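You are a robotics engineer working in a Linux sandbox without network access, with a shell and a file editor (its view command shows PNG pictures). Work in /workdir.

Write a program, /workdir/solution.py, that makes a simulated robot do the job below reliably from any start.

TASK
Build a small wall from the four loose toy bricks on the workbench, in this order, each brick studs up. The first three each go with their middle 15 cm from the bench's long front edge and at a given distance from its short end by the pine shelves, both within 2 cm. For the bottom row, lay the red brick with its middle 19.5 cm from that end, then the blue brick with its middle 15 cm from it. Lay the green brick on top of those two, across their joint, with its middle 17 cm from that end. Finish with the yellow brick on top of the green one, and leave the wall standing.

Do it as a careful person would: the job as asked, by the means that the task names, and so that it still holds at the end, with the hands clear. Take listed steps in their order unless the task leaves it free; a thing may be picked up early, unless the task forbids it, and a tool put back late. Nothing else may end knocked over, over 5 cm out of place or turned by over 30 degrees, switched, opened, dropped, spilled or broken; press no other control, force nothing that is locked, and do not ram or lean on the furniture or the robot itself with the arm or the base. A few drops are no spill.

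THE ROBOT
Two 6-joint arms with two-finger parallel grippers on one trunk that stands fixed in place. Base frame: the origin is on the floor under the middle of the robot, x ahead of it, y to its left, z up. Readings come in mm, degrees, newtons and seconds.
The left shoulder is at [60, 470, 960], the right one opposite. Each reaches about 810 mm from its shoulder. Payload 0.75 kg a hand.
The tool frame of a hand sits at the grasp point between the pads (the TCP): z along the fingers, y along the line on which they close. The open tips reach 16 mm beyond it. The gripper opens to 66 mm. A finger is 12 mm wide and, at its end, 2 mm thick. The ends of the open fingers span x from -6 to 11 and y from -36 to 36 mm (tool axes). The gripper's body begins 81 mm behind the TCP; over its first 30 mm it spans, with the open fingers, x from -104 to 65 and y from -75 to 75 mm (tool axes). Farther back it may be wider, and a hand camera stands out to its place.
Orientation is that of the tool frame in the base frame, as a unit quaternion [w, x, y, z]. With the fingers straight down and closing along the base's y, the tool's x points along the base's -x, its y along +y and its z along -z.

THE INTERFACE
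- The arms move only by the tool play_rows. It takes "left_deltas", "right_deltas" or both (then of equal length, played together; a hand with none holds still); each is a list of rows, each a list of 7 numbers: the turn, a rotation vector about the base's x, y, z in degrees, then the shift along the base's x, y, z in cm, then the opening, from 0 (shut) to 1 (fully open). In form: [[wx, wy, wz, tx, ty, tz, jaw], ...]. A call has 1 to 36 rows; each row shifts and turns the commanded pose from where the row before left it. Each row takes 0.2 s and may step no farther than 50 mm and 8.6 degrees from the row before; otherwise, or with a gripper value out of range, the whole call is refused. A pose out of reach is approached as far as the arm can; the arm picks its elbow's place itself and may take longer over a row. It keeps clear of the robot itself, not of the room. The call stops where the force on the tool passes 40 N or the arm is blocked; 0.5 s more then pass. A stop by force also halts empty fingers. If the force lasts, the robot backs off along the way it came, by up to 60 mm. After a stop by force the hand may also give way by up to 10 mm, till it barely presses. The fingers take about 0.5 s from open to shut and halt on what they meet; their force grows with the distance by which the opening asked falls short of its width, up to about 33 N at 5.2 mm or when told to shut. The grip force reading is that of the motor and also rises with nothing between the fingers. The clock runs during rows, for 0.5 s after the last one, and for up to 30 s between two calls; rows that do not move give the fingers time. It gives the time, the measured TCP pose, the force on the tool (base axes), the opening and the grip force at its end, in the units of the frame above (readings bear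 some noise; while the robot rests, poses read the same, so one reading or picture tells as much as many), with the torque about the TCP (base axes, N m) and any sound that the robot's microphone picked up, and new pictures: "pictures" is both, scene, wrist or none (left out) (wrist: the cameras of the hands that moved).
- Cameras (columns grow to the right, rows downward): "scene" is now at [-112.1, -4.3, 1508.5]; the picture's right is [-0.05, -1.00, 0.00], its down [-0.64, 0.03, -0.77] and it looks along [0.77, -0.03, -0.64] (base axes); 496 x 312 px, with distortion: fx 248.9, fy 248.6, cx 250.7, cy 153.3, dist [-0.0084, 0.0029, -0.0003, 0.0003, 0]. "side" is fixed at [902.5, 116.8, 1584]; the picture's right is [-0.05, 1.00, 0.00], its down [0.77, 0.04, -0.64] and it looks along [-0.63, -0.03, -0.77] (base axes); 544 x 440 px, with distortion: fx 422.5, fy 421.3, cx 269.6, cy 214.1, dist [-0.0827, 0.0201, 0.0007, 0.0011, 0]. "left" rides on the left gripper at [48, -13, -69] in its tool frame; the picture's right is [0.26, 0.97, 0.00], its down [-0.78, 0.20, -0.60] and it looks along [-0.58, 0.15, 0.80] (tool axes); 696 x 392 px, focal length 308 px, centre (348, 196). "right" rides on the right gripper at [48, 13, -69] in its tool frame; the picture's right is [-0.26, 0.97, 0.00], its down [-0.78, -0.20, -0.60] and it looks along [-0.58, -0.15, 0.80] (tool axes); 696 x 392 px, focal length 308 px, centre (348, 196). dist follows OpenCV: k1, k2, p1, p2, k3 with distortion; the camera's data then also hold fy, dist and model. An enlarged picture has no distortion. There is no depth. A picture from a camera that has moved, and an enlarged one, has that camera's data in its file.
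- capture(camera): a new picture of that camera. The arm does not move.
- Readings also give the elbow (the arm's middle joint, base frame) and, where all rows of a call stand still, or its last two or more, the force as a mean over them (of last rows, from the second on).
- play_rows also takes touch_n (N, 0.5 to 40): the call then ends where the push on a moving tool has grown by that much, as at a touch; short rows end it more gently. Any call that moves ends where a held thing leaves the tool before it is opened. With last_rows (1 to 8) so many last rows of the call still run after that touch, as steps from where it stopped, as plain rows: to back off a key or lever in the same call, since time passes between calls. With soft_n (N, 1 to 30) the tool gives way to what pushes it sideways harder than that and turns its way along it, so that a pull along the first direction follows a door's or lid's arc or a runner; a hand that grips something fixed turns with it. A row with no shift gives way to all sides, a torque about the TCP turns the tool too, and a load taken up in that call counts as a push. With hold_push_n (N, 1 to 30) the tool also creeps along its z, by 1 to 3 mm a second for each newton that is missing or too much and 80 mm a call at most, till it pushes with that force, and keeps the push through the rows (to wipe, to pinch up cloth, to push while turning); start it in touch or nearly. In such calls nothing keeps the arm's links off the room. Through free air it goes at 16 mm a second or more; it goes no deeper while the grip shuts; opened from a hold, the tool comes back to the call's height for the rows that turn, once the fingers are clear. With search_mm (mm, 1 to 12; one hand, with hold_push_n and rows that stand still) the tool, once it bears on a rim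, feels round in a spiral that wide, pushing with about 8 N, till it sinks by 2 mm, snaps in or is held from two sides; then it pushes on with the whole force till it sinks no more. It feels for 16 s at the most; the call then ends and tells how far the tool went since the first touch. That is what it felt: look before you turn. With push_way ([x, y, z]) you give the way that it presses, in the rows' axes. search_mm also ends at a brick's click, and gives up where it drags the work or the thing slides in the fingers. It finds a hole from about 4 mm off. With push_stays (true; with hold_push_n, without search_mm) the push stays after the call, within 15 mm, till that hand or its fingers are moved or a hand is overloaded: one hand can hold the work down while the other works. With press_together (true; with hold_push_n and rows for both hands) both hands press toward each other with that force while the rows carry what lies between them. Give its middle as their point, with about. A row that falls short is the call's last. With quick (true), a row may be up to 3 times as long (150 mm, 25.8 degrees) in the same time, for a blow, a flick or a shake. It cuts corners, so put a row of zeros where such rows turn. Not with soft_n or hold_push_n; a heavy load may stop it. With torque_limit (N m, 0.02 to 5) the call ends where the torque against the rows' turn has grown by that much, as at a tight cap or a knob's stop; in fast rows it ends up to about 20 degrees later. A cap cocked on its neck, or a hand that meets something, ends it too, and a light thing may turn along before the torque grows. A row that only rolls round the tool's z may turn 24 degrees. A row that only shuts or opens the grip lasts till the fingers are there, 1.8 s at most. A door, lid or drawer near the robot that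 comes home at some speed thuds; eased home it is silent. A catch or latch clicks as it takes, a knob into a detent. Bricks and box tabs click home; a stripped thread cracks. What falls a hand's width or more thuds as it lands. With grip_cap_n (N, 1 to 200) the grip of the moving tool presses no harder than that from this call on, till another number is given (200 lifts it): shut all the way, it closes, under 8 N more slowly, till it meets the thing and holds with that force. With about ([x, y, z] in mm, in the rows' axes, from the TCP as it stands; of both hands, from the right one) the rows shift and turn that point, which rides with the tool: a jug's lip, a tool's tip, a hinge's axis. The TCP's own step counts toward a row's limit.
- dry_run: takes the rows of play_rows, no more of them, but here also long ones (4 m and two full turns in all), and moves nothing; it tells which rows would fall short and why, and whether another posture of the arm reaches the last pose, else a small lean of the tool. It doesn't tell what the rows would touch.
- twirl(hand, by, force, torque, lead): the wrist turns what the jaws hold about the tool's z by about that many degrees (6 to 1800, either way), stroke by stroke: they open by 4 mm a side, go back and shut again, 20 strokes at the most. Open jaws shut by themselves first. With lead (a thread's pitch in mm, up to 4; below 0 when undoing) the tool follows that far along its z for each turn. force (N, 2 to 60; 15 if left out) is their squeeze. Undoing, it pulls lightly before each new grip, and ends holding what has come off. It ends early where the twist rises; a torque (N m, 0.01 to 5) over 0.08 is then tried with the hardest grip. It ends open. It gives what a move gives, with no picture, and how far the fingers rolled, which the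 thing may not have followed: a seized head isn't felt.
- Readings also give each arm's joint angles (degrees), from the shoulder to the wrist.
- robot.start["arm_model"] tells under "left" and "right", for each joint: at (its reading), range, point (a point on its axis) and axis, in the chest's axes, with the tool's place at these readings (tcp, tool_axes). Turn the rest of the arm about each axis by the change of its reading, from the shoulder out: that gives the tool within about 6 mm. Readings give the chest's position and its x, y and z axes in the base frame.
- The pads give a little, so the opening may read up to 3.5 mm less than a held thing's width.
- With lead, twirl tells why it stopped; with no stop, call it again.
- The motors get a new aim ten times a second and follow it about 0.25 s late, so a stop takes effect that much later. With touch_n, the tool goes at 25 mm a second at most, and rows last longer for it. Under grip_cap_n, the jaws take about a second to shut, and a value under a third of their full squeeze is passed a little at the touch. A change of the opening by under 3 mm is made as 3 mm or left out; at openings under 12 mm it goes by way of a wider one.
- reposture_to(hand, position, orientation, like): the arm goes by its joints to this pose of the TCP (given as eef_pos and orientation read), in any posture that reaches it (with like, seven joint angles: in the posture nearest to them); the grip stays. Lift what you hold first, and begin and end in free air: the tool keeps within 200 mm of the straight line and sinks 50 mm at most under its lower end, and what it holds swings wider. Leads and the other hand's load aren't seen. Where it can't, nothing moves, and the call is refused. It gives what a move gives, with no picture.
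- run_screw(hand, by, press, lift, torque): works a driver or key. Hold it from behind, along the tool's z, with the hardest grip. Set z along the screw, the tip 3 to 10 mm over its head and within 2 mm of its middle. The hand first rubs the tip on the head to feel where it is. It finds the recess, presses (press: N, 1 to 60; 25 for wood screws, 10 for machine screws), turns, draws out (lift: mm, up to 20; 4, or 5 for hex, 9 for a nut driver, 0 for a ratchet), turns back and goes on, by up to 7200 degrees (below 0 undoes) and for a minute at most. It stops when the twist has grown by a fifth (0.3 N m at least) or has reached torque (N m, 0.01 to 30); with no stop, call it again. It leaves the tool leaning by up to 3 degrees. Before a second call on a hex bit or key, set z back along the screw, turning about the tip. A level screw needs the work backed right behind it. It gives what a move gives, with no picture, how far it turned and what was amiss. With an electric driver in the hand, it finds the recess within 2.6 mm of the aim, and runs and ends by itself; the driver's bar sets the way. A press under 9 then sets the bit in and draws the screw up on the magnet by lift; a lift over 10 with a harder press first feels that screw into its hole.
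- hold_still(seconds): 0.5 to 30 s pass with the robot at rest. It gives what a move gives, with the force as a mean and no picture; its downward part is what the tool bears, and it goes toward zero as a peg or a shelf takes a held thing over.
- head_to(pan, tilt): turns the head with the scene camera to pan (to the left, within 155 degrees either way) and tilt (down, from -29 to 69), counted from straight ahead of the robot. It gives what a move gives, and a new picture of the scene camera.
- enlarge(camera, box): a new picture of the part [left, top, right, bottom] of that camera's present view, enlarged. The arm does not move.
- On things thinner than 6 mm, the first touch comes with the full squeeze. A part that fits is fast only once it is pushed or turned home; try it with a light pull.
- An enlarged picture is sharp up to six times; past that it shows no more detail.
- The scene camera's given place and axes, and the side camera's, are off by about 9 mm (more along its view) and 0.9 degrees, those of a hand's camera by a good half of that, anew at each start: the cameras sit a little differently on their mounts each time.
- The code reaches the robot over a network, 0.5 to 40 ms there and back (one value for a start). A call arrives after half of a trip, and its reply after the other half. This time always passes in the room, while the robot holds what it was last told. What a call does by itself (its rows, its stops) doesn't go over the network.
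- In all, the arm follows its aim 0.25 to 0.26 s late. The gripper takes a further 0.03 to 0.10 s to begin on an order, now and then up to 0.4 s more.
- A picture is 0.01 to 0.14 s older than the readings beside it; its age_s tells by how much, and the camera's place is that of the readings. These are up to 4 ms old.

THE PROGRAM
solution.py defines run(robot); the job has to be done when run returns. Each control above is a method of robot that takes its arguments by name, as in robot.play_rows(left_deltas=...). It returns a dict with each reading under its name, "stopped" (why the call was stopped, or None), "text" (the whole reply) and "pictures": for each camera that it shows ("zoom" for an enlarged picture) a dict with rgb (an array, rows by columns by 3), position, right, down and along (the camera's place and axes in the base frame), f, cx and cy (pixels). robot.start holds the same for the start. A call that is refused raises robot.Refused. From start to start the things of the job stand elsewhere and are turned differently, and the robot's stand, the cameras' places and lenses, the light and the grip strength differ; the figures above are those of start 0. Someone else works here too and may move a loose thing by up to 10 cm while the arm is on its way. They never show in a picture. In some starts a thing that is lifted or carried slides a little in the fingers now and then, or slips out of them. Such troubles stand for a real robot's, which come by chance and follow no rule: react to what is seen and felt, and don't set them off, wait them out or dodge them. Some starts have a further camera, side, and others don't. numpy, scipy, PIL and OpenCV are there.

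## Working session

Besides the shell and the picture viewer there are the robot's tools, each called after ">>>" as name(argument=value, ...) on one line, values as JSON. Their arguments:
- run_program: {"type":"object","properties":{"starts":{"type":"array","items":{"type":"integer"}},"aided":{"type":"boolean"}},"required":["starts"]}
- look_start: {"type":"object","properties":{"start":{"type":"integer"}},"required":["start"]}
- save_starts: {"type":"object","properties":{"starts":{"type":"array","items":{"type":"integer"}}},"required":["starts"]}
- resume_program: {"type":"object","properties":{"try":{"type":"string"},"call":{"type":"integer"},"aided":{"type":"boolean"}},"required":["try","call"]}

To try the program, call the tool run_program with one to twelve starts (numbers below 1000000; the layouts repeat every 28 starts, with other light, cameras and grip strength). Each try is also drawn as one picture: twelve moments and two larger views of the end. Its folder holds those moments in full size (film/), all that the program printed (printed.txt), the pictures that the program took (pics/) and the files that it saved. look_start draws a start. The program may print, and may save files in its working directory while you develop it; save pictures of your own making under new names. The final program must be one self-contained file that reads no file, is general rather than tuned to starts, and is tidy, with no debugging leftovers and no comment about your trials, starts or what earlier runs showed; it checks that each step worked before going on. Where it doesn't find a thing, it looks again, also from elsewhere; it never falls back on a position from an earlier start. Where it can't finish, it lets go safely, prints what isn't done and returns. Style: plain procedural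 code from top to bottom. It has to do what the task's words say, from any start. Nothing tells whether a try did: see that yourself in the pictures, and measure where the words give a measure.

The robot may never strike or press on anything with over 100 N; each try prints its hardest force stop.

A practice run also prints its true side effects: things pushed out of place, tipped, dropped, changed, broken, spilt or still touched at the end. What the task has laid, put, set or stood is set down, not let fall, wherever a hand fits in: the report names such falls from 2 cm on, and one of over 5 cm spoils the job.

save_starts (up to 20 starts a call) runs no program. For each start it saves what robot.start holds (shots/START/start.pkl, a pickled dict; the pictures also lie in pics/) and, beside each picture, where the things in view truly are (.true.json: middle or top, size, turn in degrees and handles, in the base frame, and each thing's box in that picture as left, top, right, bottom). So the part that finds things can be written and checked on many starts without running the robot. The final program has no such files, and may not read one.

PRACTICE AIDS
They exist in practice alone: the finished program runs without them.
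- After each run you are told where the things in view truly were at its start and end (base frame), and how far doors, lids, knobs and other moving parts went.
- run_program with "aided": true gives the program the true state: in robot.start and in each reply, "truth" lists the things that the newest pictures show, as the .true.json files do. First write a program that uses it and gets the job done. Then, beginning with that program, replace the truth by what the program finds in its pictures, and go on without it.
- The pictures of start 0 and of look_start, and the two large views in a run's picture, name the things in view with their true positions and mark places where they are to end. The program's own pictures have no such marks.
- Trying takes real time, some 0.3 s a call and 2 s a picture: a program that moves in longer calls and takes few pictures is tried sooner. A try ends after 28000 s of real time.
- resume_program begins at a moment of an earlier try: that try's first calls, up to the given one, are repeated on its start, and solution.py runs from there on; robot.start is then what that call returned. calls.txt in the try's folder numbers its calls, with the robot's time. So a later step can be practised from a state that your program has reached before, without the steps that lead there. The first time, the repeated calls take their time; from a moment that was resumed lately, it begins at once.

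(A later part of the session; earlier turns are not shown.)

```bash
cd /workdir && cat my/parts/50_motion.py my/parts/30_state.py
```

```text
# ---------------------------------------------------------------- moving an arm

def read_arm(arm, reply):
    """Takes over the readings; the tool's place is read more finely than the joints, so it refines them."""
    hand = arm["hand"]
    joints = np.array(reply[hand + "_joint angles"], float)[arm["moving"]]
    tool, slopes = forward(arm, joints)
    miss = reply[hand + "_eef_pos"] - tool[:3, 3]
    arm["joints"] = joints + slopes[:3].T @ solve(slopes[:3] @ slopes[:3].T + 5 * np.eye(3), miss)
    arm["width"], arm["force"] = reply[hand + "_gripper_width"], np.array(reply[hand + "_ft_force"], float)


def lag_scale(arm, joints):
    """The shoulder's friction grows with its load, and so with how far out the wrist is."""
    wrist = apply(forward(arm, joints)[0], (0, 0, -arm["links"][2]))
    return np.array([1, 0.2 + 0.85 * norm((wrist - arm["shoulder"])[:2]) / arm["links"][:2].sum(), 1, 1, 1, 1])


def slack_aim(arm):
    """The command that holds the joints where they are without urging them either way."""
    return arm["joints"] - arm["lag"].mean(0) * lag_scale(arm, arm["joints"])


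def command_joints(world, arm, aim):
    """Commands these joint angles outright, so that the command from which rows start is known."""
    tool = forward(arm, aim)[0]
    like = np.zeros(7)
    like[arm["moving"]] = aim
    turn = np.roll(Rotation.from_matrix(tool[:3, :3]).as_quat(), 1)
    try:
        reply = world["robot"].reposture_to(hand=arm["hand"], position=tool[:3, 3].tolist(),
                                            orientation=turn.tolist(), like=like.tolist())
    except world["robot"].Refused as refusal:
        debug("REFUSED", refusal)
        return False
    arm["aim"] = aim
    read_arm(arm, reply)
    return reply["stopped"] is None


def play(world, arm, aims, rest=1):
    """Plays a list of joint commands as rows; tells whether all of them ran."""
    rows, last, jaw = [], forward(arm, arm["aim"])[0], float(np.clip(arm["opening"] / FULL_OPENING, 0, 1))
    for aim in aims:
        tool = forward(arm, aim)[0]
        step = pose_error(last, tool)
        count = int(max(norm(step[:3]) / 45, norm(step[3:]) / 8)) + 1
        rows += [[*(step[3:] / count).tolist(), *(step[:3] / count / 10).tolist(), jaw]] * count
        arm["aim"], last = aim, tool
    rows += [[0.0] * 6 + [jaw]] * rest
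    for first in range(0, len(rows), 36):
        reply = world["robot"].play_rows(**{arm["hand"] + "_deltas": rows[first:first + 36]})
        read_arm(arm, reply)
        debug_reply(world, arm, reply)
        if reply["stopped"]:
            arm["aim"] = slack_aim(arm)
            command_joints(world, arm, arm["aim"])
            return False
    return True


def set_jaws(world, arm, opening):
    arm["opening"] = opening
    play(world, arm, [], rest=4)


def follow(world, arm, path, learn=True):
    """Takes the joints along a path, leading each by the lag that its friction causes."""
    here, turned_at, aim, aims = arm["joints"], arm["joints"], slack_aim(arm), []
    ways, each = np.full(6, -1), np.arange(6)
    for joints in path:
        moves = np.abs(joints - here) > 0.04
        new_ways = np.where(moves, joints < here, ways)
        lag = arm["lag"][new_ways, each] * lag_scale(arm, joints)
        ready = np.where(new_ways != ways, here - lag, aim)
        if np.abs(ready - (aim if aims else arm["aim"])).max() > 0.8:
            aims.append(aim + 0.85 * (ready - aim))
        turned_at = np.where(new_ways != ways, here, turned_at)
        aim, here, ways = np.where(moves, joints - lag, aim), np.where(moves, joints, here), new_ways
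        aims.append(aim)
    if not play(world, arm, aims):
        return False
    seen = (arm["joints"] - arm["aim"]) / lag_scale(arm, arm["joints"])
    for k in each[learn & (np.abs(here - turned_at) > 0.6)]:
        arm["lag"][ways[k], k] += 0.35 * np.clip(seen[k] - arm["lag"][ways[k], k], -0.6, 0.6)
    return True


def between(start, end, stride):
    """Tool poses on the way from start to end, with the fingertips on a straight line."""
    first, last = apply(start, TIP), apply(end, TIP)
    turn = pose_error(start, end)[3:]
    count = int(max(norm(last - first) / stride, norm(turn) / 5)) + 1
    return [pose(first + share * (last - first), rotation(share * turn) @ start[:3, :3]) @ pose(-TIP)
            for share in np.arange(1, count + 1) / count]


def move(world, arm, targets, stride=16.0, learn=True):
    """Moves the tool through true poses; tells whether it could and did."""
    path, last = [arm["joints"]], tool_pose(arm, world["state"])
    for target in targets:
        for tool in between(last, target, stride):
            path.append(joints_for(world, arm, tool, path[-1]))
            if path[-1] is None:
                debug("OUT OF REACH", tool[:3, 3])
                return False
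        last = target
    return follow(world, arm, path[1:], learn)


def tip_error(world, arm, target):
    return pose_error(tool_pose(arm, world["state"]) @ pose(TIP), target @ pose(TIP))


def is_at(world, arm, target, slack):
    error = tip_error(world, arm, target)
    return norm(error[:2]) < slack[0] and abs(error[2]) < slack[1] and norm(error[3:]) < 3


def above(arm, target, height, sideways=0.3):
    """The pose at this height on the slope down to a target; it slants but little toward either finger."""
    outward = (apply(target, (0, 0, -arm["links"][2])) - arm["shoulder"])[:2]
    slant, closing = -SLOPE * outward / norm(outward), target[:2, 1]
    slant += closing * (np.clip(slant @ closing, -sideways, sideways) - slant @ closing)
    return shifted(target, height * np.r_[slant, 1])


def settle(world, arm, target, slack):
    """Comes down on a pose, again if need be, until within (sideways, vertical) slack."""
    for _ in range(4):
        if is_at(world, arm, target, slack):
            break
        if not move(world, arm, [above(arm, target, max(-tip_error(world, arm, target)[2] - 4, 7)), target], 4):
            return False
        debug("   settle", tip_error(world, arm, target).round(1), arm["force"], level=1)
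    return True


def hand_view(world, arm):
    """A picture from the hand. The joints' errors drift with posture, so they are less sure than at the last one."""
    drift = np.sqrt(5e-4 + 2e-4 * norm(arm["joints"] - arm["last_seen"]))
    loosen(world, arm["hand"], drift * np.array([1, 1, 1, 2, 2, 2]))
    arm["last_seen"] = arm["joints"]
    picture = world["robot"].capture(camera=arm["hand"])["pictures"][arm["hand"]]
    return dict(make_view(picture), arm=dict(arm))


def pointing(tip, heading, tilt):
    """The tool with its fingertips at a point, pointing down and tilted toward a heading."""
    return pose(tip, rotation((0, 0, heading)) @ rotation((0, 180 - tilt, 0))) @ pose(-TIP)


def toward(world, arm, target, distance, height, tilt):
    """The tool at a distance from its shoulder on the way to a target, at a height over the bench."""
    way = (target - arm["shoulder"])[:2] / norm((target - arm["shoulder"])[:2])
    tip = np.r_[arm["shoulder"][:2] + distance * way, bench_height(world) + height]
    return pointing(tip, np.degrees(np.arctan2(way[1], way[0])), tilt)


def rest_pose(world, arm):
    """Drawn in toward the shoulder, out of the head's view of the bench and out of the other arm's way."""
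    return toward(world, arm, np.array([550.0, 0, 0]), 250, 160, 0)


# ---------------------------------------------------------------- the arms' kinematics

def make_arm(start, hand):
    model = start["arm_model"][hand]
    chest = pose(start["chest position"], np.array(start["chest axes"]).T)
    moving = [k for k, (low, high) in enumerate(model["range"]) if high > low]
    axes = np.array(model["axis"])[moving] @ chest[:3, :3].T
    points = apply(chest, np.array(model["point"])[moving])
    tool = chest @ pose(model["tcp"], Rotation.from_matrix(np.array(model["tool_axes"]).T).as_matrix())
    at, mount = np.array(model["at"])[moving], inv(camera_pose(start["pictures"][hand])) @ tool
    return dict(hand=hand, moving=moving, axes=axes / norm(axes, axis=1, keepdims=True), points=points,
                tool=tool, at=at, joints=at, aim=at, last_seen=at, lag=JOINT_LAG.copy(), shoulder=points[1],
                links=norm(np.diff([points[1], points[2], points[4], tool[:3, 3]], axis=0), axis=1),
                mount=mount, given_mount=mount, calibrated=False, rest=at,
                opening=FULL_OPENING, width=start[hand + "_gripper_width"], force=np.zeros(3), held=None, grip=None)


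def forward(arm, joints):
    """The tool's pose at these joint angles, and its shift and turn per degree of each joint."""
    chain, axes, points = np.eye(4), [], []
    for axis, point, angle in zip(arm["axes"], arm["points"], joints - arm["at"]):
        axes.append(chain[:3, :3] @ axis)
        points.append(apply(chain, point))
        turn = rotation(axis * angle)
        chain = chain @ pose(point - turn @ point, turn)
    tool = chain @ arm["tool"]
    return tool, np.vstack([np.radians(np.cross(axes, tool[:3, 3] - points)).T, np.transpose(axes)])


def pose_error(tool, target):
    return np.r_[target[:3, 3] - tool[:3, 3], rotation_vector(target[:3, :3] @ tool[:3, :3].T)]


def inverse(arm, target, joints):
    """The joint angles near the given ones that put the tool at the target, or None."""
    for _ in range(80):
        tool, slopes = forward(arm, joints)
        error = pose_error(tool, target)
        if norm(error) < 0.01:
            return joints
        step = solve(slopes.T @ slopes + 1e-3 * np.eye(6), slopes.T @ error)
        joints = joints + step * min(1, 8 / np.abs(step).max())
    return None


# ---------------------------------------------------------------- what is where

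def make_world(robot):
    doubts = np.zeros(sum(SIZES.values()))
    doubts[SLOT["left"]] = doubts[SLOT["right"]] = (1.5, 0.7, 0.8, 3, 2, 3, 1, 1, 1, 0.3, 0.3, 0.3)
    doubts[SLOT["head"]] = (5, 5, 8, 0.6, 0.6, 0.7)
    doubts[SLOT["bench"]] = (200, 200, 50, 20)
    state = np.zeros(len(doubts))
    state[SLOT["bench"][2]] = USUAL_BENCH_HEIGHT
    return dict(robot=robot, arms=[make_arm(robot.start, hand) for hand in ("left", "right")],
                state=state, spread=np.diag(doubts ** 2), bricks={}, side=None, clutter=None, failures=[],
                scene=robot.start["pictures"]["scene"])


def bench_pose(state):
    """The bench's frame: origin at the corner of its top, x along the front edge, z up."""
    return flat_pose(*state[SLOT["bench"]])


def bench_height(world):
    return world["state"][SLOT["bench"][2]]


def brick_pose(world, colour, state=None):
    state = world["state"] if state is None else state
    offset, anchor = state[SLOT[colour]], world["bricks"][colour]
    return pose(anchor[:3, 3] + offset[:3] + (0, 0, state[SLOT["bench"][2]]), rotation(offset[3:]) @ anchor[:3, :3])


def tool_pose(arm, state):
    errors = state[SLOT[arm["hand"]]]
    return nudged(forward(arm, arm["joints"] + errors[:6])[0], errors[6:])


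def joints_for(world, arm, target, near):
    """The joint readings at which the tool truly is at the target, or None."""
    errors = world["state"][SLOT[arm["hand"]]]
    joints = inverse(arm, target @ inv(nudged(np.eye(4), errors[6:])), near + errors[:6])
    return None if joints is None else joints - errors[:6]


def set_brick(world, colour, where, doubts):
    """Forgets what was known of a brick and starts again from this pose."""
    world["bricks"][colour] = shifted(where, (0, 0, -bench_height(world)))
    slot = SLOT[colour]
    world["state"][slot] = world["spread"][slot] = world["spread"][:, slot] = 0
    world["spread"][slot, slot] = np.square(doubts)


def loosen(world, part, doubts):
    """Makes the first few numbers of a part of the state less sure."""
    slot = SLOT[part][:len(doubts)]
    world["spread"][slot, slot] += np.square(doubts)


def linearise(misfit, state, parts):
    miss = misfit(state)
    slopes = np.zeros((len(miss), len(state)))
    for k in np.concatenate([SLOT[part] for part in parts]):
        slopes[:, k] = (misfit(state + 0.01 * (np.arange(len(state)) == k)) - miss) / 0.01
    return miss, slopes


def correct(world, misfit, noise, parts):
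    """One iterated Kalman update that drives misfit(state) to zero; refused if too surprising."""
    before, spread = world["state"], world["spread"]
    state = before
    for _ in range(3):
        miss, slopes = linearise(misfit, state, parts)
        news = slopes @ (state - before) - miss
        weight = inv(slopes @ spread @ slopes.T + noise)
        gain = spread @ slopes.T @ weight
        state = before + gain @ news
    debug("    surprise", parts, round(news @ weight @ news, 1), news.round(1), level=2)
    if news @ weight @ news > 30:
        return False
    keep = np.eye(len(state)) - gain @ slopes
    world["state"], world["spread"] = state, keep @ spread @ keep.T + gain @ noise @ gain.T
    return True


def view_pose(view, state):
    """Where the camera of a view truly is."""
    if view["arm"] is None:
        return nudged(view["read"], state[SLOT["head"]])
    return tool_pose(view["arm"], state) @ inv(view["arm"]["mount"])


def view_parts(view):
    return ["head" if view["arm"] is None else view["arm"]["hand"], "bench"]


def on_plane(view, state, pixels, height=0.0):
    """Where the rays through these pixels meet a level plane this high over the bench."""
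    camera = view_pose(view, state)
    ways = rays(view, pixels) @ camera[:3, :3].T
    drop = state[SLOT["bench"][2]] + height - camera[2, 3]
    return camera[:3, 3] + ways * drop / np.minimum(ways[..., 2:], -0.02)


def blockers(world, view, colour):
    """What may hide a part of this brick, with poses in the camera's frame."""
    back, arm = inv(view_pose(view, world["state"])), view["arm"]
    others = [(BRICK, back @ brick_pose(world, other)) for other in world["bricks"] if other != colour]
    if arm is not None:
        others.append((solid(finger_pieces(arm["width"] - 1, 66, 0.7)), arm["mount"]))
        if arm["held"] not in (None, colour):
            others.append((BRICK, arm["mount"] @ arm["grip"]))
    return others


def brick_misfit(world, view, colour, seen):
    return lambda state: difference(seen, inv(view_pose(view, state)) @ brick_pose(world, colour, state))


def take_in(world, view, colour, fit):
    """Feeds a fitted brick into the filter."""
    ray = inv(fit["pose"])[:3, 3]
    noise = inv(fit["information"] + 1e-4 * np.eye(6)) + np.diag(np.square([0.25 + 6e-4 * norm(ray)] * 3 + [0.5] * 3))
    noise[:3, :3] += np.outer(ray, ray) * (0.004 + 0.025 * norm(ray) / view["f"]) ** 2
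    return correct(world, brick_misfit(world, view, colour, fit["pose"]), noise, view_parts(view) + [colour])


def sight_brick(world, view, colour):
    """Looks for a brick where it is thought to be; tells whether it is there."""
    guess = inv(view_pose(view, world["state"])) @ brick_pose(world, colour)
    _, slopes = linearise(brick_misfit(world, view, colour, guess), world["state"], view_parts(view) + [colour])
    doubt = np.sqrt(np.diag(slopes @ world["spread"] @ slopes.T)).clip(max=15) + (2.5, 2.5, 1.5, 1.5, 1.5, 3)
    others = blockers(world, view, colour)
    fit = best_fit([search_brick(view, colour, [guess], doubt, others)])
    debug_fit(world, view, colour, fit)
    return fit is not None and take_in(world, view, colour, fit)
```

```bash
cd /workdir && cat my/parts/70_task.py my/parts/90_debug.py
```

```text
# ---------------------------------------------------------------- picking and laying

def is_holding(arm):
    return arm["width"] > HEIGHT / 2


def route(world, arm, target):
    """Poses that lead up, across and down to a target, no higher than the things on the way call for."""
    layers = brick_layers(world, world["bricks"]) + clutter_layers(world)
    points = np.vstack(hand_points(arm, max(arm["width"], arm["opening"])))
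    heights, room = (40, 55, 70, 85), 20
    if arm["held"]:
        points, heights, room = np.vstack([points, apply(arm["grip"], brick_points())]), (14, 25, 32, 39), 11
    start = tool_pose(arm, world["state"])
    halfway = (apply(start, TIP) + apply(target, TIP)) / 2
    distance = min(norm((halfway - arm["shoulder"])[:2]), 640)
    detours = [[]] + [[toward(world, arm, halfway, distance - nearer, 0, 22)] for nearer in (0, 50)]
    routes = []
    for height, detour in itertools.product(heights, detours):
        stops = [shifted(tool, (0, 0, max(height - placed(world, tool, points)[:, 2].min(), 0)))
                 for tool in [start] + detour + [target]]
        way = np.array([tool for a, b in zip(stops, stops[1:]) for tool in between(a, b, 8)])
        places = placed(world, way, points)
        too_near = (room - np.minimum(clearance(places, layers), places[..., 2].min(-1))).clip(0)
        cost = height / 20 + len(detour) + 0.05 * np.sum(too_near ** 2) + np.isinf(posture_cost(arm, way)).sum()
        routes.append((cost, stops + [target]))
    return min(routes, key=lambda choice: choice[0])[1]


def travel(world, arm, target):
    """Goes to a pose; tells whether it got there, with what it holds."""
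    for _ in range(3):
        if move(world, arm, route(world, arm, target), 12 if arm["held"] else 20):
            return True
        if arm["held"] and not is_holding(arm):
            break
    return False


def rise(world, arm, height):
    return move(world, arm, [above(arm, tool_pose(arm, world["state"]), height, 0)], 4)


def park(world, arm):
    if not travel(world, arm, rest_pose(world, arm)):
        rise(world, arm, 80)
        command_joints(world, arm, arm["rest"])


def sight_grip(world, view, arm):
    """Measures how the held brick sits in the fingers, where it may have slid or turned."""
    others, fit = blockers(world, view, arm["held"]), None
    turns = [(0, 0, 0)] + [angle * np.array([0, 1, 0]) for angle in (12, -12, 25, -25, 40, -40)]
    turns += [angle * tool_pose(arm, world["state"])[2, :3] for angle in (15, -15)]
    for turn in turns:
        guess = arm["mount"] @ pose(TIP, rotation(turn)) @ pose(-TIP) @ arm["grip"]
        fit = best_fit([fit, search_brick(view, arm["held"], [guess], (3, 3, 3, 8, 8, 8), others)])
    debug_fit(world, view, arm["held"], fit, "held")
    if fit:
        debug("   grip change", difference(arm["grip"], inv(arm["mount"]) @ fit["pose"]).round(1), "width", arm["width"], level=int(norm(difference(arm["grip"], inv(arm["mount"]) @ fit["pose"])) < 3))
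        arm["grip"] = view["arm"]["grip"] = inv(arm["mount"]) @ fit["pose"]
    return fit is not None


def look(world, arm, wanted=None):
    """Takes a picture with the hand and learns from it; gives the bricks that it shows.

    A brick that doesn't show as expected is sought in the rest of the picture, the wanted one in all of it."""
    view, seen = hand_view(world, arm), []
    if arm["held"] and is_holding(arm) and sight_grip(world, view, arm):
        seen.append(arm["held"])
    eye = view_pose(view, world["state"])[:3, 3]
    for colour in sorted(world["bricks"], key=lambda colour: -norm(brick_pose(world, colour)[:3, 3] - eye)):
        if sight_brick(world, view, colour):
            seen.append(colour)
    for colour in COLOURS:
        if colour not in seen and colour != arm["held"] and find_brick(world, view, colour, colour != wanted):
            seen.append(colour)
            debug("REFOUND", colour, bench_place(world, brick_pose(world, colour)[:3, 3]), round(lean_of(brick_pose(world, colour))))
    debug_view(world, view)
    return seen


def hover(world, arm, from_end, from_front, height):
    """Holds the hand so that its camera sees the fingers against a place on the bench."""
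    target = on_bench(world, from_end, from_front)[:3, 3]
    distance = min(norm((target - arm["shoulder"])[:2]) - height - 40, 570)
    return travel(world, arm, toward(world, arm, target, distance, height, 10))


def calibrate(world, arm):
    """Over bare wood, finds how the hand's camera sits relative to its fingers."""
    for place in ((200, 110, 130), (300, 90, 110), (120, 90, 110), (380, 150, 90)):
        if not hover(world, arm, *place):
            continue
        shots = []
        for opening in (24, 45, FULL_OPENING):
            set_jaws(world, arm, opening)
            shots.append((hand_view(world, arm), arm["width"]))
        mount = fit_fingers(shots, arm["given_mount"])
        debug("mount", arm["hand"], None if mount is None else difference(arm["given_mount"], mount).round(1))
        if mount is not None:
            arm["mount"], arm["calibrated"] = mount, True
            look(world, arm)
            return


def seek(world, colour):
    """Looks for a missing brick farther along the bench with the head, then from each hand."""
    for place in ((480, 130), (250, 330), (50, 60), (200, 130)):
        target = on_bench(world, *place)[:3, 3]
        turn_head(world, target)
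        if colour not in world["bricks"]:
            find_brick(world, head_view(world, target, 800), colour)
    for arm in world["arms"]:
        if colour in world["bricks"]:
            break
        if not arm["calibrated"]:
            calibrate(world, arm)
        for place in ((180, 200), (340, 200), (60, 200), (200, 60)):
            if colour not in world["bricks"] and hover(world, arm, *place, 90):
                look(world, arm)
        park(world, arm)


def is_clear(world, arm, tool, opening, colours):
    """Whether the hand, with what it holds, would stay off these bricks at a pose."""
    points = hand_points(arm, opening) + ((apply(arm["grip"], brick_points()),) if arm["held"] else ())
    return clearance(placed(world, tool, np.vstack(points)), brick_layers(world, colours)) > 0


def approach(world, arm, plan):
    """Comes down on a brick in steps, looking after each; tells whether the hand is where the plan has it."""
    colour = plan["colour"]
    planned = brick_pose(world, colour) @ plan["grasp"]
    others = [other for other in world["bricks"] if other != colour]
    arm["opening"] = FULL_OPENING
    if not travel(world, arm, above(arm, planned, 45)):
        return False
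    seen = look(world, arm, colour)
    arm["opening"] = plan["opening"]
    for height, slack in ((20, (2, 3)), (0, (1.5, 1.0))):
        for tries_left in range(3, -1, -1):
            grasp = brick_pose(world, colour) @ plan["grasp"]
            if colour not in seen or norm(difference(planned, grasp)) > 20:
                debug("PICK: seen", colour in seen, difference(planned, grasp))
                return False
            if not is_clear(world, arm, grasp, arm["opening"], others):
                debug("PICK: not clear")
                return False
            debug("  pick", height, tip_error(world, arm, above(arm, grasp, height)).round(1), level=1)
            if is_at(world, arm, above(arm, grasp, height), np.add(slack, 0.6 if tries_left else 2)):
                break
            if not tries_left or not settle(world, arm, above(arm, grasp, height), slack):
                return False
            seen = look(world, arm, colour)
    return True


def pick(world, arm, plan):
    """Grips a brick and lifts it a little; tells whether it is felt and seen between the fingers."""
    colour = plan["colour"]
    if not approach(world, arm, plan):
        return False
    set_jaws(world, arm, 0)
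    debug("  gripped", arm["width"])
    if abs(arm["width"] - plan["size"]) > 5:
        set_jaws(world, arm, plan["opening"])
        return False
    arm["held"], arm["grip"] = colour, inv(tool_pose(arm, world["state"])) @ brick_pose(world, colour)
    del world["bricks"][colour]
    return rise(world, arm, 10) and colour in look(world, arm)


def fetch(world, arm, plan):
    """Presses lightly on a brick with the shut fingers and draws it nearer; tells whether it came along."""
    colour = plan["colour"]
    if not approach(world, arm, plan):
        return False
    before = brick_pose(world, colour)
    pressing = shifted(before @ plan["grasp"], (0, 0, -9))
    move(world, arm, [pressing], 2, learn=False)
    debug("  press", tip_error(world, arm, pressing), arm["force"])
    move(world, arm, [shifted(pressing, plan["pull"])], 2.5, learn=False)
    debug("  pulled", tip_error(world, arm, shifted(pressing, plan["pull"])), arm["force"])
    set_brick(world, colour, shifted(before, plan["pull"]), (12, 12, 0.1, 0.1, 0.1, 15))
    rise(world, arm, 20)
    return colour in look(world, arm, colour) and norm(difference(before, brick_pose(world, colour))[:3]) > 10


def holding_at(world, arm, poses, extra_cost, colours):
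    """The one of these poses, either end first, at which the held brick is best put down; or None.

    Where it has turned in the fingers, it may be put down on an edge, to settle as they open."""
    pitches = np.array([0, -7, 7, -14, 14])
    grips = np.array([pose(TIP, rotation((0, pitch, 0))) @ pose(-TIP) @ arm["grip"] for pitch in pitches])
    ends = np.array([np.eye(4), flat_pose(0, 0, 0, 180)])
    tools = np.array(poses)[:, None, None] @ ends[:, None] @ inv(grips)
    costs = hand_cost(world, arm, tools, arm["width"] + 6, brick_layers(world, colours), clutter_layers(world))
    costs += np.reshape(extra_cost, (-1, 1, 1)) + np.abs(pitches) / 3
    if not np.isfinite(costs).any():
        return None
    choice, end, pitch = np.unravel_index(np.argmin(costs), costs.shape)
    where = tools[choice, end, pitch] @ arm["grip"]
    return shifted(where, (0, 0, lowest(poses[choice]) - lowest(where)))


def touch_down(world, arm, tool):
    """Lowers the held brick in small steps until the tool is at a pose or held up; tells whether it is down."""
    gap = -tip_error(world, arm, tool)[2]
    for height in np.arange(gap - 2, -5, -2):
        went = move(world, arm, [above(arm, tool, height, 0)], 1.1, learn=False)
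        gap = -tip_error(world, arm, tool)[2]
        debug("   down", round(height, 1), "gap", round(gap, 1), arm["force"], level=1)
        if not went or gap < 0 or gap - height > (1.5 if gap < 2 else 6):
            break
    return gap < 3.5


def let_go(world, arm):
    """Opens the fingers a little, notes where the brick now lies, and lifts the hand off it."""
    where = tool_pose(arm, world["state"]) @ arm["grip"]
    for colour in world["bricks"]:
        if norm(brick_pose(world, colour)[:3, 3] - where[:3, 3]) < 2 * LENGTH:
            loosen(world, colour, (1.5, 1.5, 0, 0, 0, 2))
    row = round((lowest(where) - bench_height(world)) / HEIGHT)
    set_brick(world, arm["held"], laid_flat(where, bench_height(world) + row * HEIGHT), (2, 2, 0.2, 0.3, 0.3, 4))
    arm["held"] = None
    set_jaws(world, arm, arm["width"] + 7)
    rise(world, arm, 22)
    look(world, arm)


def lay(world, arm, goal, colours):
    """Carries the held brick to goal(), lines it up by sight, clear of these bricks, sets it down and lets go."""
    colour, where = arm["held"], holding_at(world, arm, [goal()], 0, colours)
    if where is None or not travel(world, arm, above(arm, where @ inv(arm["grip"]), 12)):
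        debug("LAY: no pose", where is None)
        return False
    manner, grip = inv(goal()) @ where, arm["grip"]
    for tries in range(7):
        if colour not in look(world, arm):
            debug("LAY: not seen")
            return False
        if norm(difference(grip, arm["grip"])) > 6:
            return lay(world, arm, goal, colours)
        tool = goal() @ manner @ inv(arm["grip"])
        if not is_clear(world, arm, tool, arm["width"], colours):
            debug("LAY: not clear")
            return False
        debug("  lay", tip_error(world, arm, above(arm, tool, 4, 0)).round(1), level=1)
        if is_at(world, arm, above(arm, tool, 4, 0), (1.4 + 0.3 * tries, 2)):
            if not touch_down(world, arm, tool) or not is_holding(arm):
                debug("LAY: not down")
                return False
            debug("  down at", difference(goal() @ manner, tool_pose(arm, world["state"]) @ arm["grip"]).round(1))
            let_go(world, arm)
            return True
        settle(world, arm, above(arm, tool, 4, 0), (1.2 + 0.3 * tries, 1.5))
    return False


def put_aside(world, arm):
    """Sets the held brick down at a free spot nearby or, failing that, right under the hand."""
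    held = tool_pose(arm, world["state"]) @ arm["grip"]
    spots, cost = free_spots(world, world["bricks"], face_of(held))
    spot = holding_at(world, arm, spots, cost + norm(spots[:, :3, 3] - held[:3, 3], axis=1) / 60, world["bricks"])
    if spot is not None:
        travel(world, arm, above(arm, spot @ inv(arm["grip"]), 10))
    if is_holding(arm):
        tool = tool_pose(arm, world["state"])
        touch_down(world, arm, above(arm, tool, bench_height(world) - lowest(tool @ arm["grip"]) - 1, 0))
        let_go(world, arm)


def close_joint(world, arm, laid):
    """Slides the blue brick on to its place with the shut fingers, as they hold it no more."""
    def pusher(where, gap):
        end = bench_place(world, where[:3, 3]) - (LENGTH / 2 + SHUT_FINGER + gap, 0, 0)
        return pose(on_bench(world, end[0], end[1], 7)[:3, 3], turn) @ pose(-TIP)

    turn = tool_pose(arm, world["state"])[:3, :3]
    behind = pusher(brick_pose(world, "blue"), 5)
    if not is_clear(world, arm, behind, 6, [other for other in world["bricks"] if other != "blue"]):
        return
    set_jaws(world, arm, 0)
    if not settle(world, arm, above(arm, behind, 18), (2, 3)) or "blue" not in look(world, arm, "blue"):
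        return
    if settle(world, arm, pusher(brick_pose(world, "blue"), 5), (1.5, 1.5)):
        loosen(world, "blue", (8, 8, 0, 0, 0, 5))
        move(world, arm, [pusher(wall_pose(world, "blue", laid), 0)], 1.5)
        debug("  pushed", tip_error(world, arm, pusher(wall_pose(world, "blue", laid), 0)))
        move(world, arm, [pusher(wall_pose(world, "blue", laid), 5)], 2)


def make_move(world, plan, laid):
    """Picks a brick up and lays it at the wall or at a free spot; tells whether all went as planned."""
    arm, colour = plan["arm"], plan["colour"]
    to_wall = plan["spot"] is None
    finger_in_joint = to_wall and colour == "blue" and plan["size"] == LENGTH
    others = [other for other in world["bricks"] if other != colour and not (to_wall and other in laid)]
    spot = None if to_wall else inv(bench_pose(world["state"])) @ plan["spot"]

    def goal():
        if to_wall:
            return wall_pose(world, colour, laid) @ pose((-FINGER_ROOM * finger_in_joint, 0, 0))
        return bench_pose(world["state"]) @ spot

    done = pick(world, arm, plan) and lay(world, arm, goal, others)
    debug("MOVE FAILED", arm["held"], arm["width"], level=3 * done)
    if arm["held"] and is_holding(arm):
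        put_aside(world, arm)
    arm["held"] = None
    if done and finger_in_joint:
        close_joint(world, arm, laid)
    return done


# ---------------------------------------------------------------- the job

def locate_bench(world):
    """Draws both arms in and looks around until the bench's corner is measured."""
    for arm in world["arms"]:
        arm["rest"] = inverse(arm, rest_pose(world, arm), arm["joints"])
        if not command_joints(world, arm, arm["rest"]):
            follow(world, arm, np.linspace(arm["joints"], arm["rest"], 15))
    for ahead, left in ((480, 50), (400, -100), (400, 200), (650, 0), (550, -250), (550, 300)):
        target = (ahead, left, bench_height(world))
        turn_head(world, target)
        if find_bench(world, head_view(world, target, 480)):
            return True
    return False


def build_wall(world):
    """Looks, plans one move and makes it, over and over; gives the laid bricks and what stopped the work."""
    laid, setbacks = [], 0
    for moves_left in range(MOST_MOVES, -1, -1):
        survey(world)
        laid = laid_bricks(world, laid)
        if len(laid) == len(COLOURS):
            return laid, None
        colour = COLOURS[len(laid)]
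        plan = next_move(world, laid) if moves_left and colour in world["bricks"] else None
        debug_plan(world, plan, laid)
        if plan is None:
            setbacks += 1
            if setbacks > 3 or not moves_left:
                break
            if colour not in world["bricks"]:
                seek(world, colour)
        elif plan["arm"]["calibrated"]:
            if not (fetch(world, plan["arm"], plan) if "pull" in plan else make_move(world, plan, laid)):
                world["failures"].append(plan)
                loosen(world, plan["arm"]["hand"], [0.3] * 6)
            park(world, plan["arm"])
        for arm in [plan["arm"]] if plan else world["arms"]:
            if not arm["calibrated"]:
                calibrate(world, arm)
                park(world, arm)
    return laid, f"the {colour} brick " + ("could not be laid" if colour in world["bricks"] else "was not found")


def run(robot):
    world = make_world(robot)
    laid, trouble = build_wall(world) if locate_bench(world) else ([], "the bench's corner was not found")
    if trouble:
        print(f"Not done: {trouble}. Not in the wall: {', '.join(COLOURS[len(laid):])}.")
    for colour in laid:
        from_end, from_front, _ = bench_place(world, brick_pose(world, colour)[:3, 3]) / 10
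        print(f"{colour}: row {ROW[colour] + 1}, {from_end:.1f} cm from the end, {from_front:.1f} cm from the front")


import pickle, time, traceback
np.set_printoptions(precision=1, suppress=True, linewidth=200)
DBG = dict(n=0, out=None, t=0, sounds=[])
def debug(*a, level=0):
    if DBG['out'] is None: print(*a)
    else: print(level, '%5.1f' % DBG['t'], *a, file=DBG['out'], flush=True)
def debug_fit(world, view, colour, fit, tag='sight'):
    im = view.setdefault('dbg', view['rgb'][:, :, ::-1].astype(np.uint8).copy())
    debug('    fit', tag, colour, fit and (round(fit['share'], 2).item(), int(fit['count']), round(fit['score'])), level=2)
    if fit:
        p, n, o = edge_points(view, BRICK, fit['pose'], blockers(world, view, colour))
        for x, oo in zip(project(view, apply(fit['pose'], p)), o): im[int(round(x[1])), int(round(x[0]))] = (255, 255, 255) if oo else (255, 0, 255)
    if view['arm'] is None and view['f'] > 900: debug_view(world, view)
def debug_view(world, view):
    DBG['n'] += 1
    if DBG['out']:
        cv2.imwrite('v%03d.jpg' % DBG['n'], view.get('dbg', view['rgb'][:, :, ::-1].astype(np.uint8)), [cv2.IMWRITE_JPEG_QUALITY, 88]); debug('   view', DBG['n'], level=1)
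def debug_survey(world, view):
    debug_view(world, view)
    debug('survey', DBG['n'], 'bench', world['state'][SLOT['bench']], *['%s %s %.0f/%.0f' % (c[0], bench_place(world, brick_pose(world, c)[:3, 3]), wrap(yaw_of(brick_pose(world, c)) - world['state'][SLOT['bench'][3]], 180), lean_of(brick_pose(world, c))) for c in COLOURS if c in world['bricks']])
    if DBG['out']: pickle.dump({k: (np.packbits(v) if k == 'clutter' else v) for k, v in world.items() if k not in ('robot', 'scene')}, open('w%03d.pkl' % DBG['n'], 'wb'))
def debug_plan(world, plan, laid):
    if plan is None: return debug('PLAN none')
    g = plan['grasp']
    if 'pull' in plan: return debug('PLAN fetch', plan['colour'], plan['arm']['hand'], 'tilt %.0f' % (180 - lean_of(g)), apply(g, TIP_CORNER), plan['pull'], round(plan['cost']))
    debug('PLAN', len(laid), plan['colour'], plan['arm']['hand'], 'size', plan['size'], 'tilt %.0f' % (180 - lean_of(g)), 'slide %.0f room %.0f' % (norm(apply(g, TIP)[:2]), plan['opening'] - plan['size']), 'cost %.1f' % plan['cost'],
          'wall' if plan['spot'] is None else (bench_place(world, plan['spot'][:3, 3]).round().tolist(), round(yaw_of(plan['spot']) - 45), round(lean_of(plan['spot']))))
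def debug_reply(world, arm, reply):
    DBG['t'] = reply['time']
    if reply['stopped']: debug('STOPPED', reply['stopped'], arm['force'], arm['width'])
    for line in reply['text'].split('\n'):
        if not line.startswith(('time', 'left', 'right', 'chest', 'head', 'stopped')): debug('TEXT', line[:200])
real_run = run
def run(robot):
    DBG['out'] = open('dbg.txt', 'w'); t = time.process_time()
    if 'arm_model' not in robot.start:
        s0 = pickle.load(open('/workdir/shots/0/start.pkl', 'rb')); now = robot.start
        class W:
            start = s0
            def __getattr__(self, k): return getattr(R, k)
        R, robot = robot, W()
    try: real_run(robot)
    except Exception: debug('CRASH', traceback.format_exc()); raise
    debug('cpu', round(time.process_time() - t))
```

```bash
cd /workdir && cat my/parts/60_plan.py
```

```text
# ---------------------------------------------------------------- planning

def hand_points(arm, opening):
    """Points on the fingertips, and on the rest of the hand that can meet something, in the tool frame."""
    def fingers(lengths):
        return np.vstack([np.array(finger_pieces(opening, length))[:, ::2].reshape(-1, 3) for length in lengths])

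    knuckles = box((-28, -opening / 2 - 28, -56), (28, opening / 2 + 28, -46))
    rail = list(itertools.product((-20, 22), np.linspace(-75, 75, 11), (-100, -72)))
    camera = apply(inv(arm["given_mount"]), box((-9, -9, -18), (9, 9, 0)))
    far_side, wrist = box((-104, -24, -130), (-60, 24, -88)), box((-35, -35, -230), (35, 35, -160))
    return fingers((0, 5, 11, 18)), np.vstack([fingers((27, 38, 50)), knuckles, rail, camera, far_side, wrist])


def distance_map(plan):
    """Signed distance from the marked cells of a plan."""
    return (cv2.distanceTransform(1 - plan, cv2.DIST_L2, 5) - cv2.distanceTransform(plan, cv2.DIST_L2, 5)).clip(-500, 500)


def brick_layers(world, colours):
    """For each of these bricks, its height and the distances from its footprint."""
    layers = []
    for colour in colours:
        corners = bench_place(world, apply(brick_pose(world, colour), brick_points()))
        plan = np.zeros(MAP_SIZE, np.uint8)
        cv2.fillConvexPoly(plan, cv2.convexHull(np.round(corners[:, 1::-1] + MAP_RIM).astype(np.int32)), 1)
        layers.append((corners[:, 2].max(), distance_map(plan)))
    return layers


def clutter_layers(world):
    shelves = np.zeros(MAP_SIZE, np.uint8)
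    shelves[:MAP_RIM, MAP_RIM + SHELF_SETBACK:] = 1
    return [(CLUTTER_HEIGHT, distance_map(world["clutter"])), (1000.0, distance_map(shelves))]


def placed(world, poses, points):
    """The bench places of a set of points at each of many poses."""
    poses = np.asarray(poses)
    return bench_place(world, points @ poses[..., :3, :3].swapaxes(-1, -2) + poses[..., None, :3, 3])


def clearance(places, layers):
    """How near each set of places comes to the obstacles; below zero where it is inside one."""
    cells = np.clip(np.round(places[..., :2] + MAP_RIM).astype(int), 0, np.array(MAP_SIZE) - 1)
    least = np.full(places.shape[:-2], 500.0)
    for height, distances in layers:
        aside, above = distances[cells[..., 0], cells[..., 1]], places[..., 2] - height
        gaps = np.where((aside > 0) & (above > 0), np.hypot(aside, above), np.maximum(aside, above))
        least = np.minimum(least, gaps.min(-1))
    return least


def posture_cost(arm, tools):
    """How awkward each tool pose is for the arm; infinite where it is out of reach."""
    upper, fore, hand = arm["links"]
    fingers = tools[..., :3, 2]
    wrist = tools[..., :3, 3] - hand * fingers - arm["shoulder"]
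    distance = norm(wrist, axis=-1)
    out = wrist / distance[..., None]
    across = np.cross((0, 0, 1), out)
    across /= norm(across, axis=-1, keepdims=True)
    elbow = np.degrees(np.arccos(np.clip((distance ** 2 - upper ** 2 - fore ** 2) / (2 * upper * fore), -1, 1)))
    dip = np.arccos(np.clip((fore ** 2 + distance ** 2 - upper ** 2) / (2 * fore * distance), -1, 1))[..., None]
    forearm = np.cos(dip) * out + np.sin(dip) * np.cross(across, out)
    hinge = np.cross(forearm, fingers)
    hinge /= norm(hinge, axis=-1, keepdims=True) + 1e-9
    bend, twist, roll, tilt = (np.degrees(np.arccos(np.clip(np.sum(a * b, -1), -1, 1))) for a, b in (
        (forearm, fingers), (hinge, across), (hinge, tools[..., :3, 1]), (fingers, np.array([0, 0, -1]))))
    cost = (3 * ramp(elbow, 50, 22) ** 2 + 4 * ramp(elbow, 22, 14) + 2 * ramp(bend, 35, 15) ** 2 + ramp(twist, 35, 80) ** 2
            + 1.5 * ramp(roll, 60, 150) ** 2 + 2 * ramp(tilt, 22, 52) ** 2 + 0.2 * ramp(tilt, 15, 0))
    return np.where((elbow > 14) & (bend > 15) & (bend < 118) & (twist < 80) & (roll < 150), cost, np.inf)


def hand_cost(world, arm, tools, opening, bricks, clutter):
    """The cost of having the hand at each tool pose, for its posture and for what it comes near."""
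    cost = posture_cost(arm, tools)
    able = np.isfinite(cost)
    tips, rest = hand_points(arm, opening)
    places = placed(world, tools[able], np.vstack([tips, rest]))
    to_bricks, to_clutter = clearance(places, bricks), clearance(places, clutter)
    to_bench = places[:, len(tips):, 2].min(-1)
    cost[able] += np.where((to_bricks > 1.5) & (to_clutter > -8) & (to_bench > 4) & (places[..., 2].min(-1) > 0),
                           5 * ramp(to_bricks, 10, 0) ** 2 + 3 * ramp(to_bench, 14, 4) ** 2
                           + 5 * (np.maximum(12 - to_clutter, 0) / 12) ** 2, np.inf)
    return cost


def grasp_options(face):
    """Ways to hold a brick that lies on a face.

    Each has the tool's pose in the brick's frame, twice as the brick's ends are alike, the width
    between the fingers, and a cost for gripping off the middle to reach farther."""
    options, upright = [], face == FACES[0]
    for heading in (0, 90) if upright else (0, 90, 180, 270):
        depth, size, tall = np.abs(rotation((0, 0, heading)) @ rotation(face)).round() @ (LENGTH, WIDTH, HEIGHT)
        slides = (0, 0.2, 0.33) if upright else (0, 0.2) if size > HEIGHT else ()
        for tilt, slide in itertools.product(range(0 if upright else -35, 56, 5), slides):
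            tip = (-slide * depth, 0, tall - 9.5 + 5 * np.sin(np.radians(abs(tilt))))
            tool = inv(resting(face)) @ flat_pose(0, 0, 0, heading) @ pointing(tip, 0, tilt)
            options.append(dict(tools=np.array([tool, flat_pose(0, 0, 0, 180) @ tool]), size=size, cost=14 * slide ** 2))
    return options


def grasp_costs(world, options, poses, colours, room=JAW_ROOM):
    """The cost of each grasp of a brick at each pose, among these bricks: [pose, arm, option, end]."""
    bricks, clutter, poses = brick_layers(world, colours), clutter_layers(world), np.array(poses)[:, None]
    return np.array([[option["cost"] + hand_cost(world, arm, poses @ option["tools"], option["size"] + room, bricks, clutter)
                      for option in options] for arm in world["arms"]]).transpose(2, 0, 1, 3)


def pick_costs(world, colour, options, others):
    """The cost of each way to pick a brick up: [skew, arm, option, end]. Ways that failed cost more."""
    where = brick_pose(world, colour)
    costs = np.array([grasp_costs(world, options, [where @ skewed(where, skew)], others, JAW_ROOM + abs(skew) / 3)[0]
                      + abs(skew) / 4 for skew in SKEWS])
    for failed in world["failures"]:
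        alike = [failed["colour"] == colour and min(norm(difference(failed["grasp"], tool)[3:]) for tool in option["tools"]) < 12
                 for option in options]
        costs[:, [arm is failed["arm"] for arm in world["arms"]].index(True), alike] += 0.7
    return costs


def skewed(where, skew):
    """The turn of a brick about the vertical through its middle, in its own frame."""
    return pose(MIDDLE, rotation(skew * where[2, :3])) @ pose(-MIDDLE)


def to_site(places):
    """How far each set of bench places stays from the wall and the room that the fingers need at its ends."""
    low = (FROM_END["blue"] - LENGTH / 2 - FINGER_ROOM - 16, FROM_FRONT - WIDTH / 2 - 4)
    high = (FROM_END["red"] + LENGTH / 2 + 14, FROM_FRONT + WIDTH / 2 + 4)
    return norm(places[..., :2] - places[..., :2].clip(low, high), axis=-1).min(-1)


def free_spots(world, colours, turn):
    """Poses where a brick so turned can be put down for a while, with a cost for each."""
    grid = itertools.product(range(50, 420, 30), range(45, 230, 25), range(0, 360 if any(turn) else 180, 30))
    poses = np.array([on_bench(world, from_end, from_front, 0, yaw) for from_end, from_front, yaw in grid]) @ resting(turn)
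    places = placed(world, poses, brick_points(10))
    to_edge, to_wall = places[..., :2].min((-1, -2)), to_site(places)
    to_things = clearance(places, brick_layers(world, colours) + clutter_layers(world))
    cost = ramp(to_edge, 50, 20) + ramp(to_wall, 70, 20) + 2 * ramp(to_things, 50, 15) ** 2
    good = (to_edge > 20) & (to_wall > 20) & (to_things > 15)
    return poses[good], cost[good]


def righting_spots(world, colours, face):
    """Free spots with a tipped brick rolled on toward studs up, fully or far enough to settle there."""
    axis, poses, costs = np.array(face) / norm(face), [], []
    for angle in (90, -90, 100, -100, 110, -110) if norm(face) > 90 else (0, 15, 30):
        spots, cost = free_spots(world, colours, angle * axis)
        poses.append(spots)
        costs.append(cost + abs(angle) % 90 / 10)
    return np.concatenate(poses), np.concatenate(costs)


def plan_move(world, colour, laid, ignored=(), aside=False):
    """The first move of the cheapest way to get a brick to the wall, with up to two stops for a new grip.

    For a tipped brick the aim is to right it. With aside, the first move has to end at a free spot."""
    others = [other for other in world["bricks"] if other != colour and other not in ignored]
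    where = brick_pose(world, colour)
    face = face_of(where)
    options = grasp_options(face)
    picks = pick_costs(world, colour, options, others)
    if face == FACES[0]:
        near_wall = [] if aside else [other for other in others if other not in laid]
        spots, ends = [None], grasp_costs(world, options, [wall_pose(world, colour, laid)], near_wall)
        onward = ends + (np.inf if aside else 0)
    else:
        spots, cost = righting_spots(world, others, face)
        onward = ends = grasp_costs(world, options, spots, others) + cost[:, None, None, None]
    pick, finish = picks.min((0, 3))[..., None], ends.min((0, 3), initial=np.inf)
    if np.isfinite(pick).any() and (pick + onward).min(initial=np.inf) > EXTRA_MOVE:
        poses, cost = free_spots(world, others, face)
        stops = grasp_costs(world, options, poses, others)
        for _ in range(2):
            via = stops + (cost + EXTRA_MOVE + (stops.min(-1) + finish).min((1, 2)).clip(max=40))[:, None, None, None]
            finish = np.minimum(finish, via.min((0, 3), initial=np.inf))
        onward, spots = np.concatenate([onward, via]), list(spots) + list(poses)
    total = pick + onward
    if not np.isfinite(total).any():
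        return dict(cost=np.inf)
    spot, arm, option, _ = np.unravel_index(np.argmin(total), total.shape)
    skew, end = divmod(np.argmin(picks[:, arm, option]), 2)
    return dict(cost=total.min(), colour=colour, arm=world["arms"][arm], spot=spots[spot], size=options[option]["size"],
                opening=options[option]["size"] + JAW_ROOM + abs(SKEWS[skew]) / 3,
                grasp=skewed(where, SKEWS[skew]) @ options[option]["tools"][end])


def plan_fetch(world, colour):
    """For a brick that can't be gripped where it lies: where to press on it, and which way to draw it."""
    where = brick_pose(world, colour)
    bricks, clutter = brick_layers(world, [other for other in world["bricks"] if other != colour]), clutter_layers(world)
    middle, points = apply(where, MIDDLE), apply(where, brick_points(10))
    spots = middle + (points[points[:, 2] > points[:, 2].max() - 3] - middle) * (0.65, 0.65, 1)
    ways = np.array([rotation((0, 0, angle))[:, 0] for angle in range(0, 360, 20)])
    track = bench_place(world, points + PULL * ways[:, None, None] * np.array([0.2, 0.4, 0.7, 1])[:, None, None])
    way_cost = (4 * ramp(clearance(track, bricks + clutter), 12, -4) ** 2 + 2 * ramp(to_site(track), 15, 0)
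                + 5 * ramp(track[..., :2].min((-1, -2)), 20, 0)).sum(1)
    off_line = np.abs(np.cross(ways[:, None], spots - middle)[..., 2]) / 5 + (ways @ (middle - spots).T).clip(0) / 2
    plans = []
    for arm in world["arms"]:
        out = (middle - arm["shoulder"])[:2]
        headings = np.degrees(np.arctan2(out[1], out[0])) + np.arange(-45, 46, 15)
        tools = np.array([[pointing(spot + (0, 0, 3), heading, tilt) @ pose(TIP - TIP_CORNER)
                           for heading in headings for tilt in (20, 35, 45, 52, 57, 61)] for spot in spots])
        ends = np.array([shifted(tools, PULL * way) for way in ways])
        costs = (hand_cost(world, arm, tools, 2, bricks, clutter) + hand_cost(world, arm, ends, 2, bricks, clutter) / 2
                 + (off_line + (way_cost + 4 + 4 * ways[:, :2] @ out / norm(out))[:, None])[..., None])
        way, spot, manner = np.unravel_index(np.argmin(costs), costs.shape)
        plans.append(dict(cost=costs.min(), colour=colour, arm=arm, opening=0, pull=PULL * ways[way],
                          grasp=inv(where) @ tools[spot, manner]))
    return min(plans, key=lambda plan: plan["cost"])


def wall_pose(world, colour, laid):
    """Where a brick belongs, lined up with those of the wall that it lies beside or on."""
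    places = {other: bench_place(world, brick_pose(world, other)[:3, 3])[:2] for other in laid}
    under = [place for other, place in places.items() if ROW[other] == ROW[colour] - 1]
    place = np.mean(under, axis=0) if under else np.array([FROM_END[colour], FROM_FRONT])
    if colour == "blue" and laid:
        place = (min(place[0], place[0] + places["red"][0] - FROM_END["red"]), places["red"][1])
    return on_bench(world, *place, ROW[colour] * HEIGHT)


def laid_bricks(world, before):
    """The bricks that lie as the task asks, in its order; those that did so before get a little more leeway."""
    laid = []
    for colour in COLOURS:
        if colour not in world["bricks"]:
            break
        where, leeway = brick_pose(world, colour), 1.3 if colour in before else 1.0
        off = inv(wall_pose(world, colour, laid)) @ where
        asked = norm(bench_place(world, where[:3, 3])[:2] - (FROM_END[colour], FROM_FRONT)) * (colour != "yellow")
        errors = (asked, *off[:3, 3], lean_of(off), wrap(yaw_of(off), 180))
        if np.any(np.abs(errors) > leeway * np.array([11.5, 11.5 if colour == "blue" else 7, 5, 4, 6, 10])):
            break
        laid.append(colour)
    return laid


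def next_move(world, laid):
    """Clears the wall's site; then takes the next brick, or one that is in its way. None if nothing can be done."""
    colour = COLOURS[len(laid)]
    loose = [other for other in world["bricks"] if other not in laid and other != colour]
    on_site = [other for other in loose if to_site(placed(world, brick_pose(world, other), brick_points())) < 8]
    wanted = [other for other in on_site + [colour] if not is_covered(world, other)] or loose
    for brick in wanted:
        plan = plan_move(world, brick, laid, aside=bool(on_site) or brick != colour)
        best = plan["cost"]
        for other in loose + [colour]:
            if other != brick and best > 3 * EXTRA_MOVE and not is_covered(world, other):
                cost = plan_move(world, brick, laid, [other], bool(on_site))["cost"] + 1.5 * EXTRA_MOVE
                clearing = plan_move(world, other, laid, aside=True) if cost < best else dict(cost=np.inf)
                if np.isfinite(clearing["cost"]):
                    best, plan = cost, clearing
        if best > 6 * EXTRA_MOVE + 10 * sum("pull" in failed for failed in world["failures"]):
            drawing = plan_fetch(world, brick)
            plan = drawing if np.isfinite(drawing["cost"]) else plan
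        if np.isfinite(plan["cost"]):
            return plan
    return None
```

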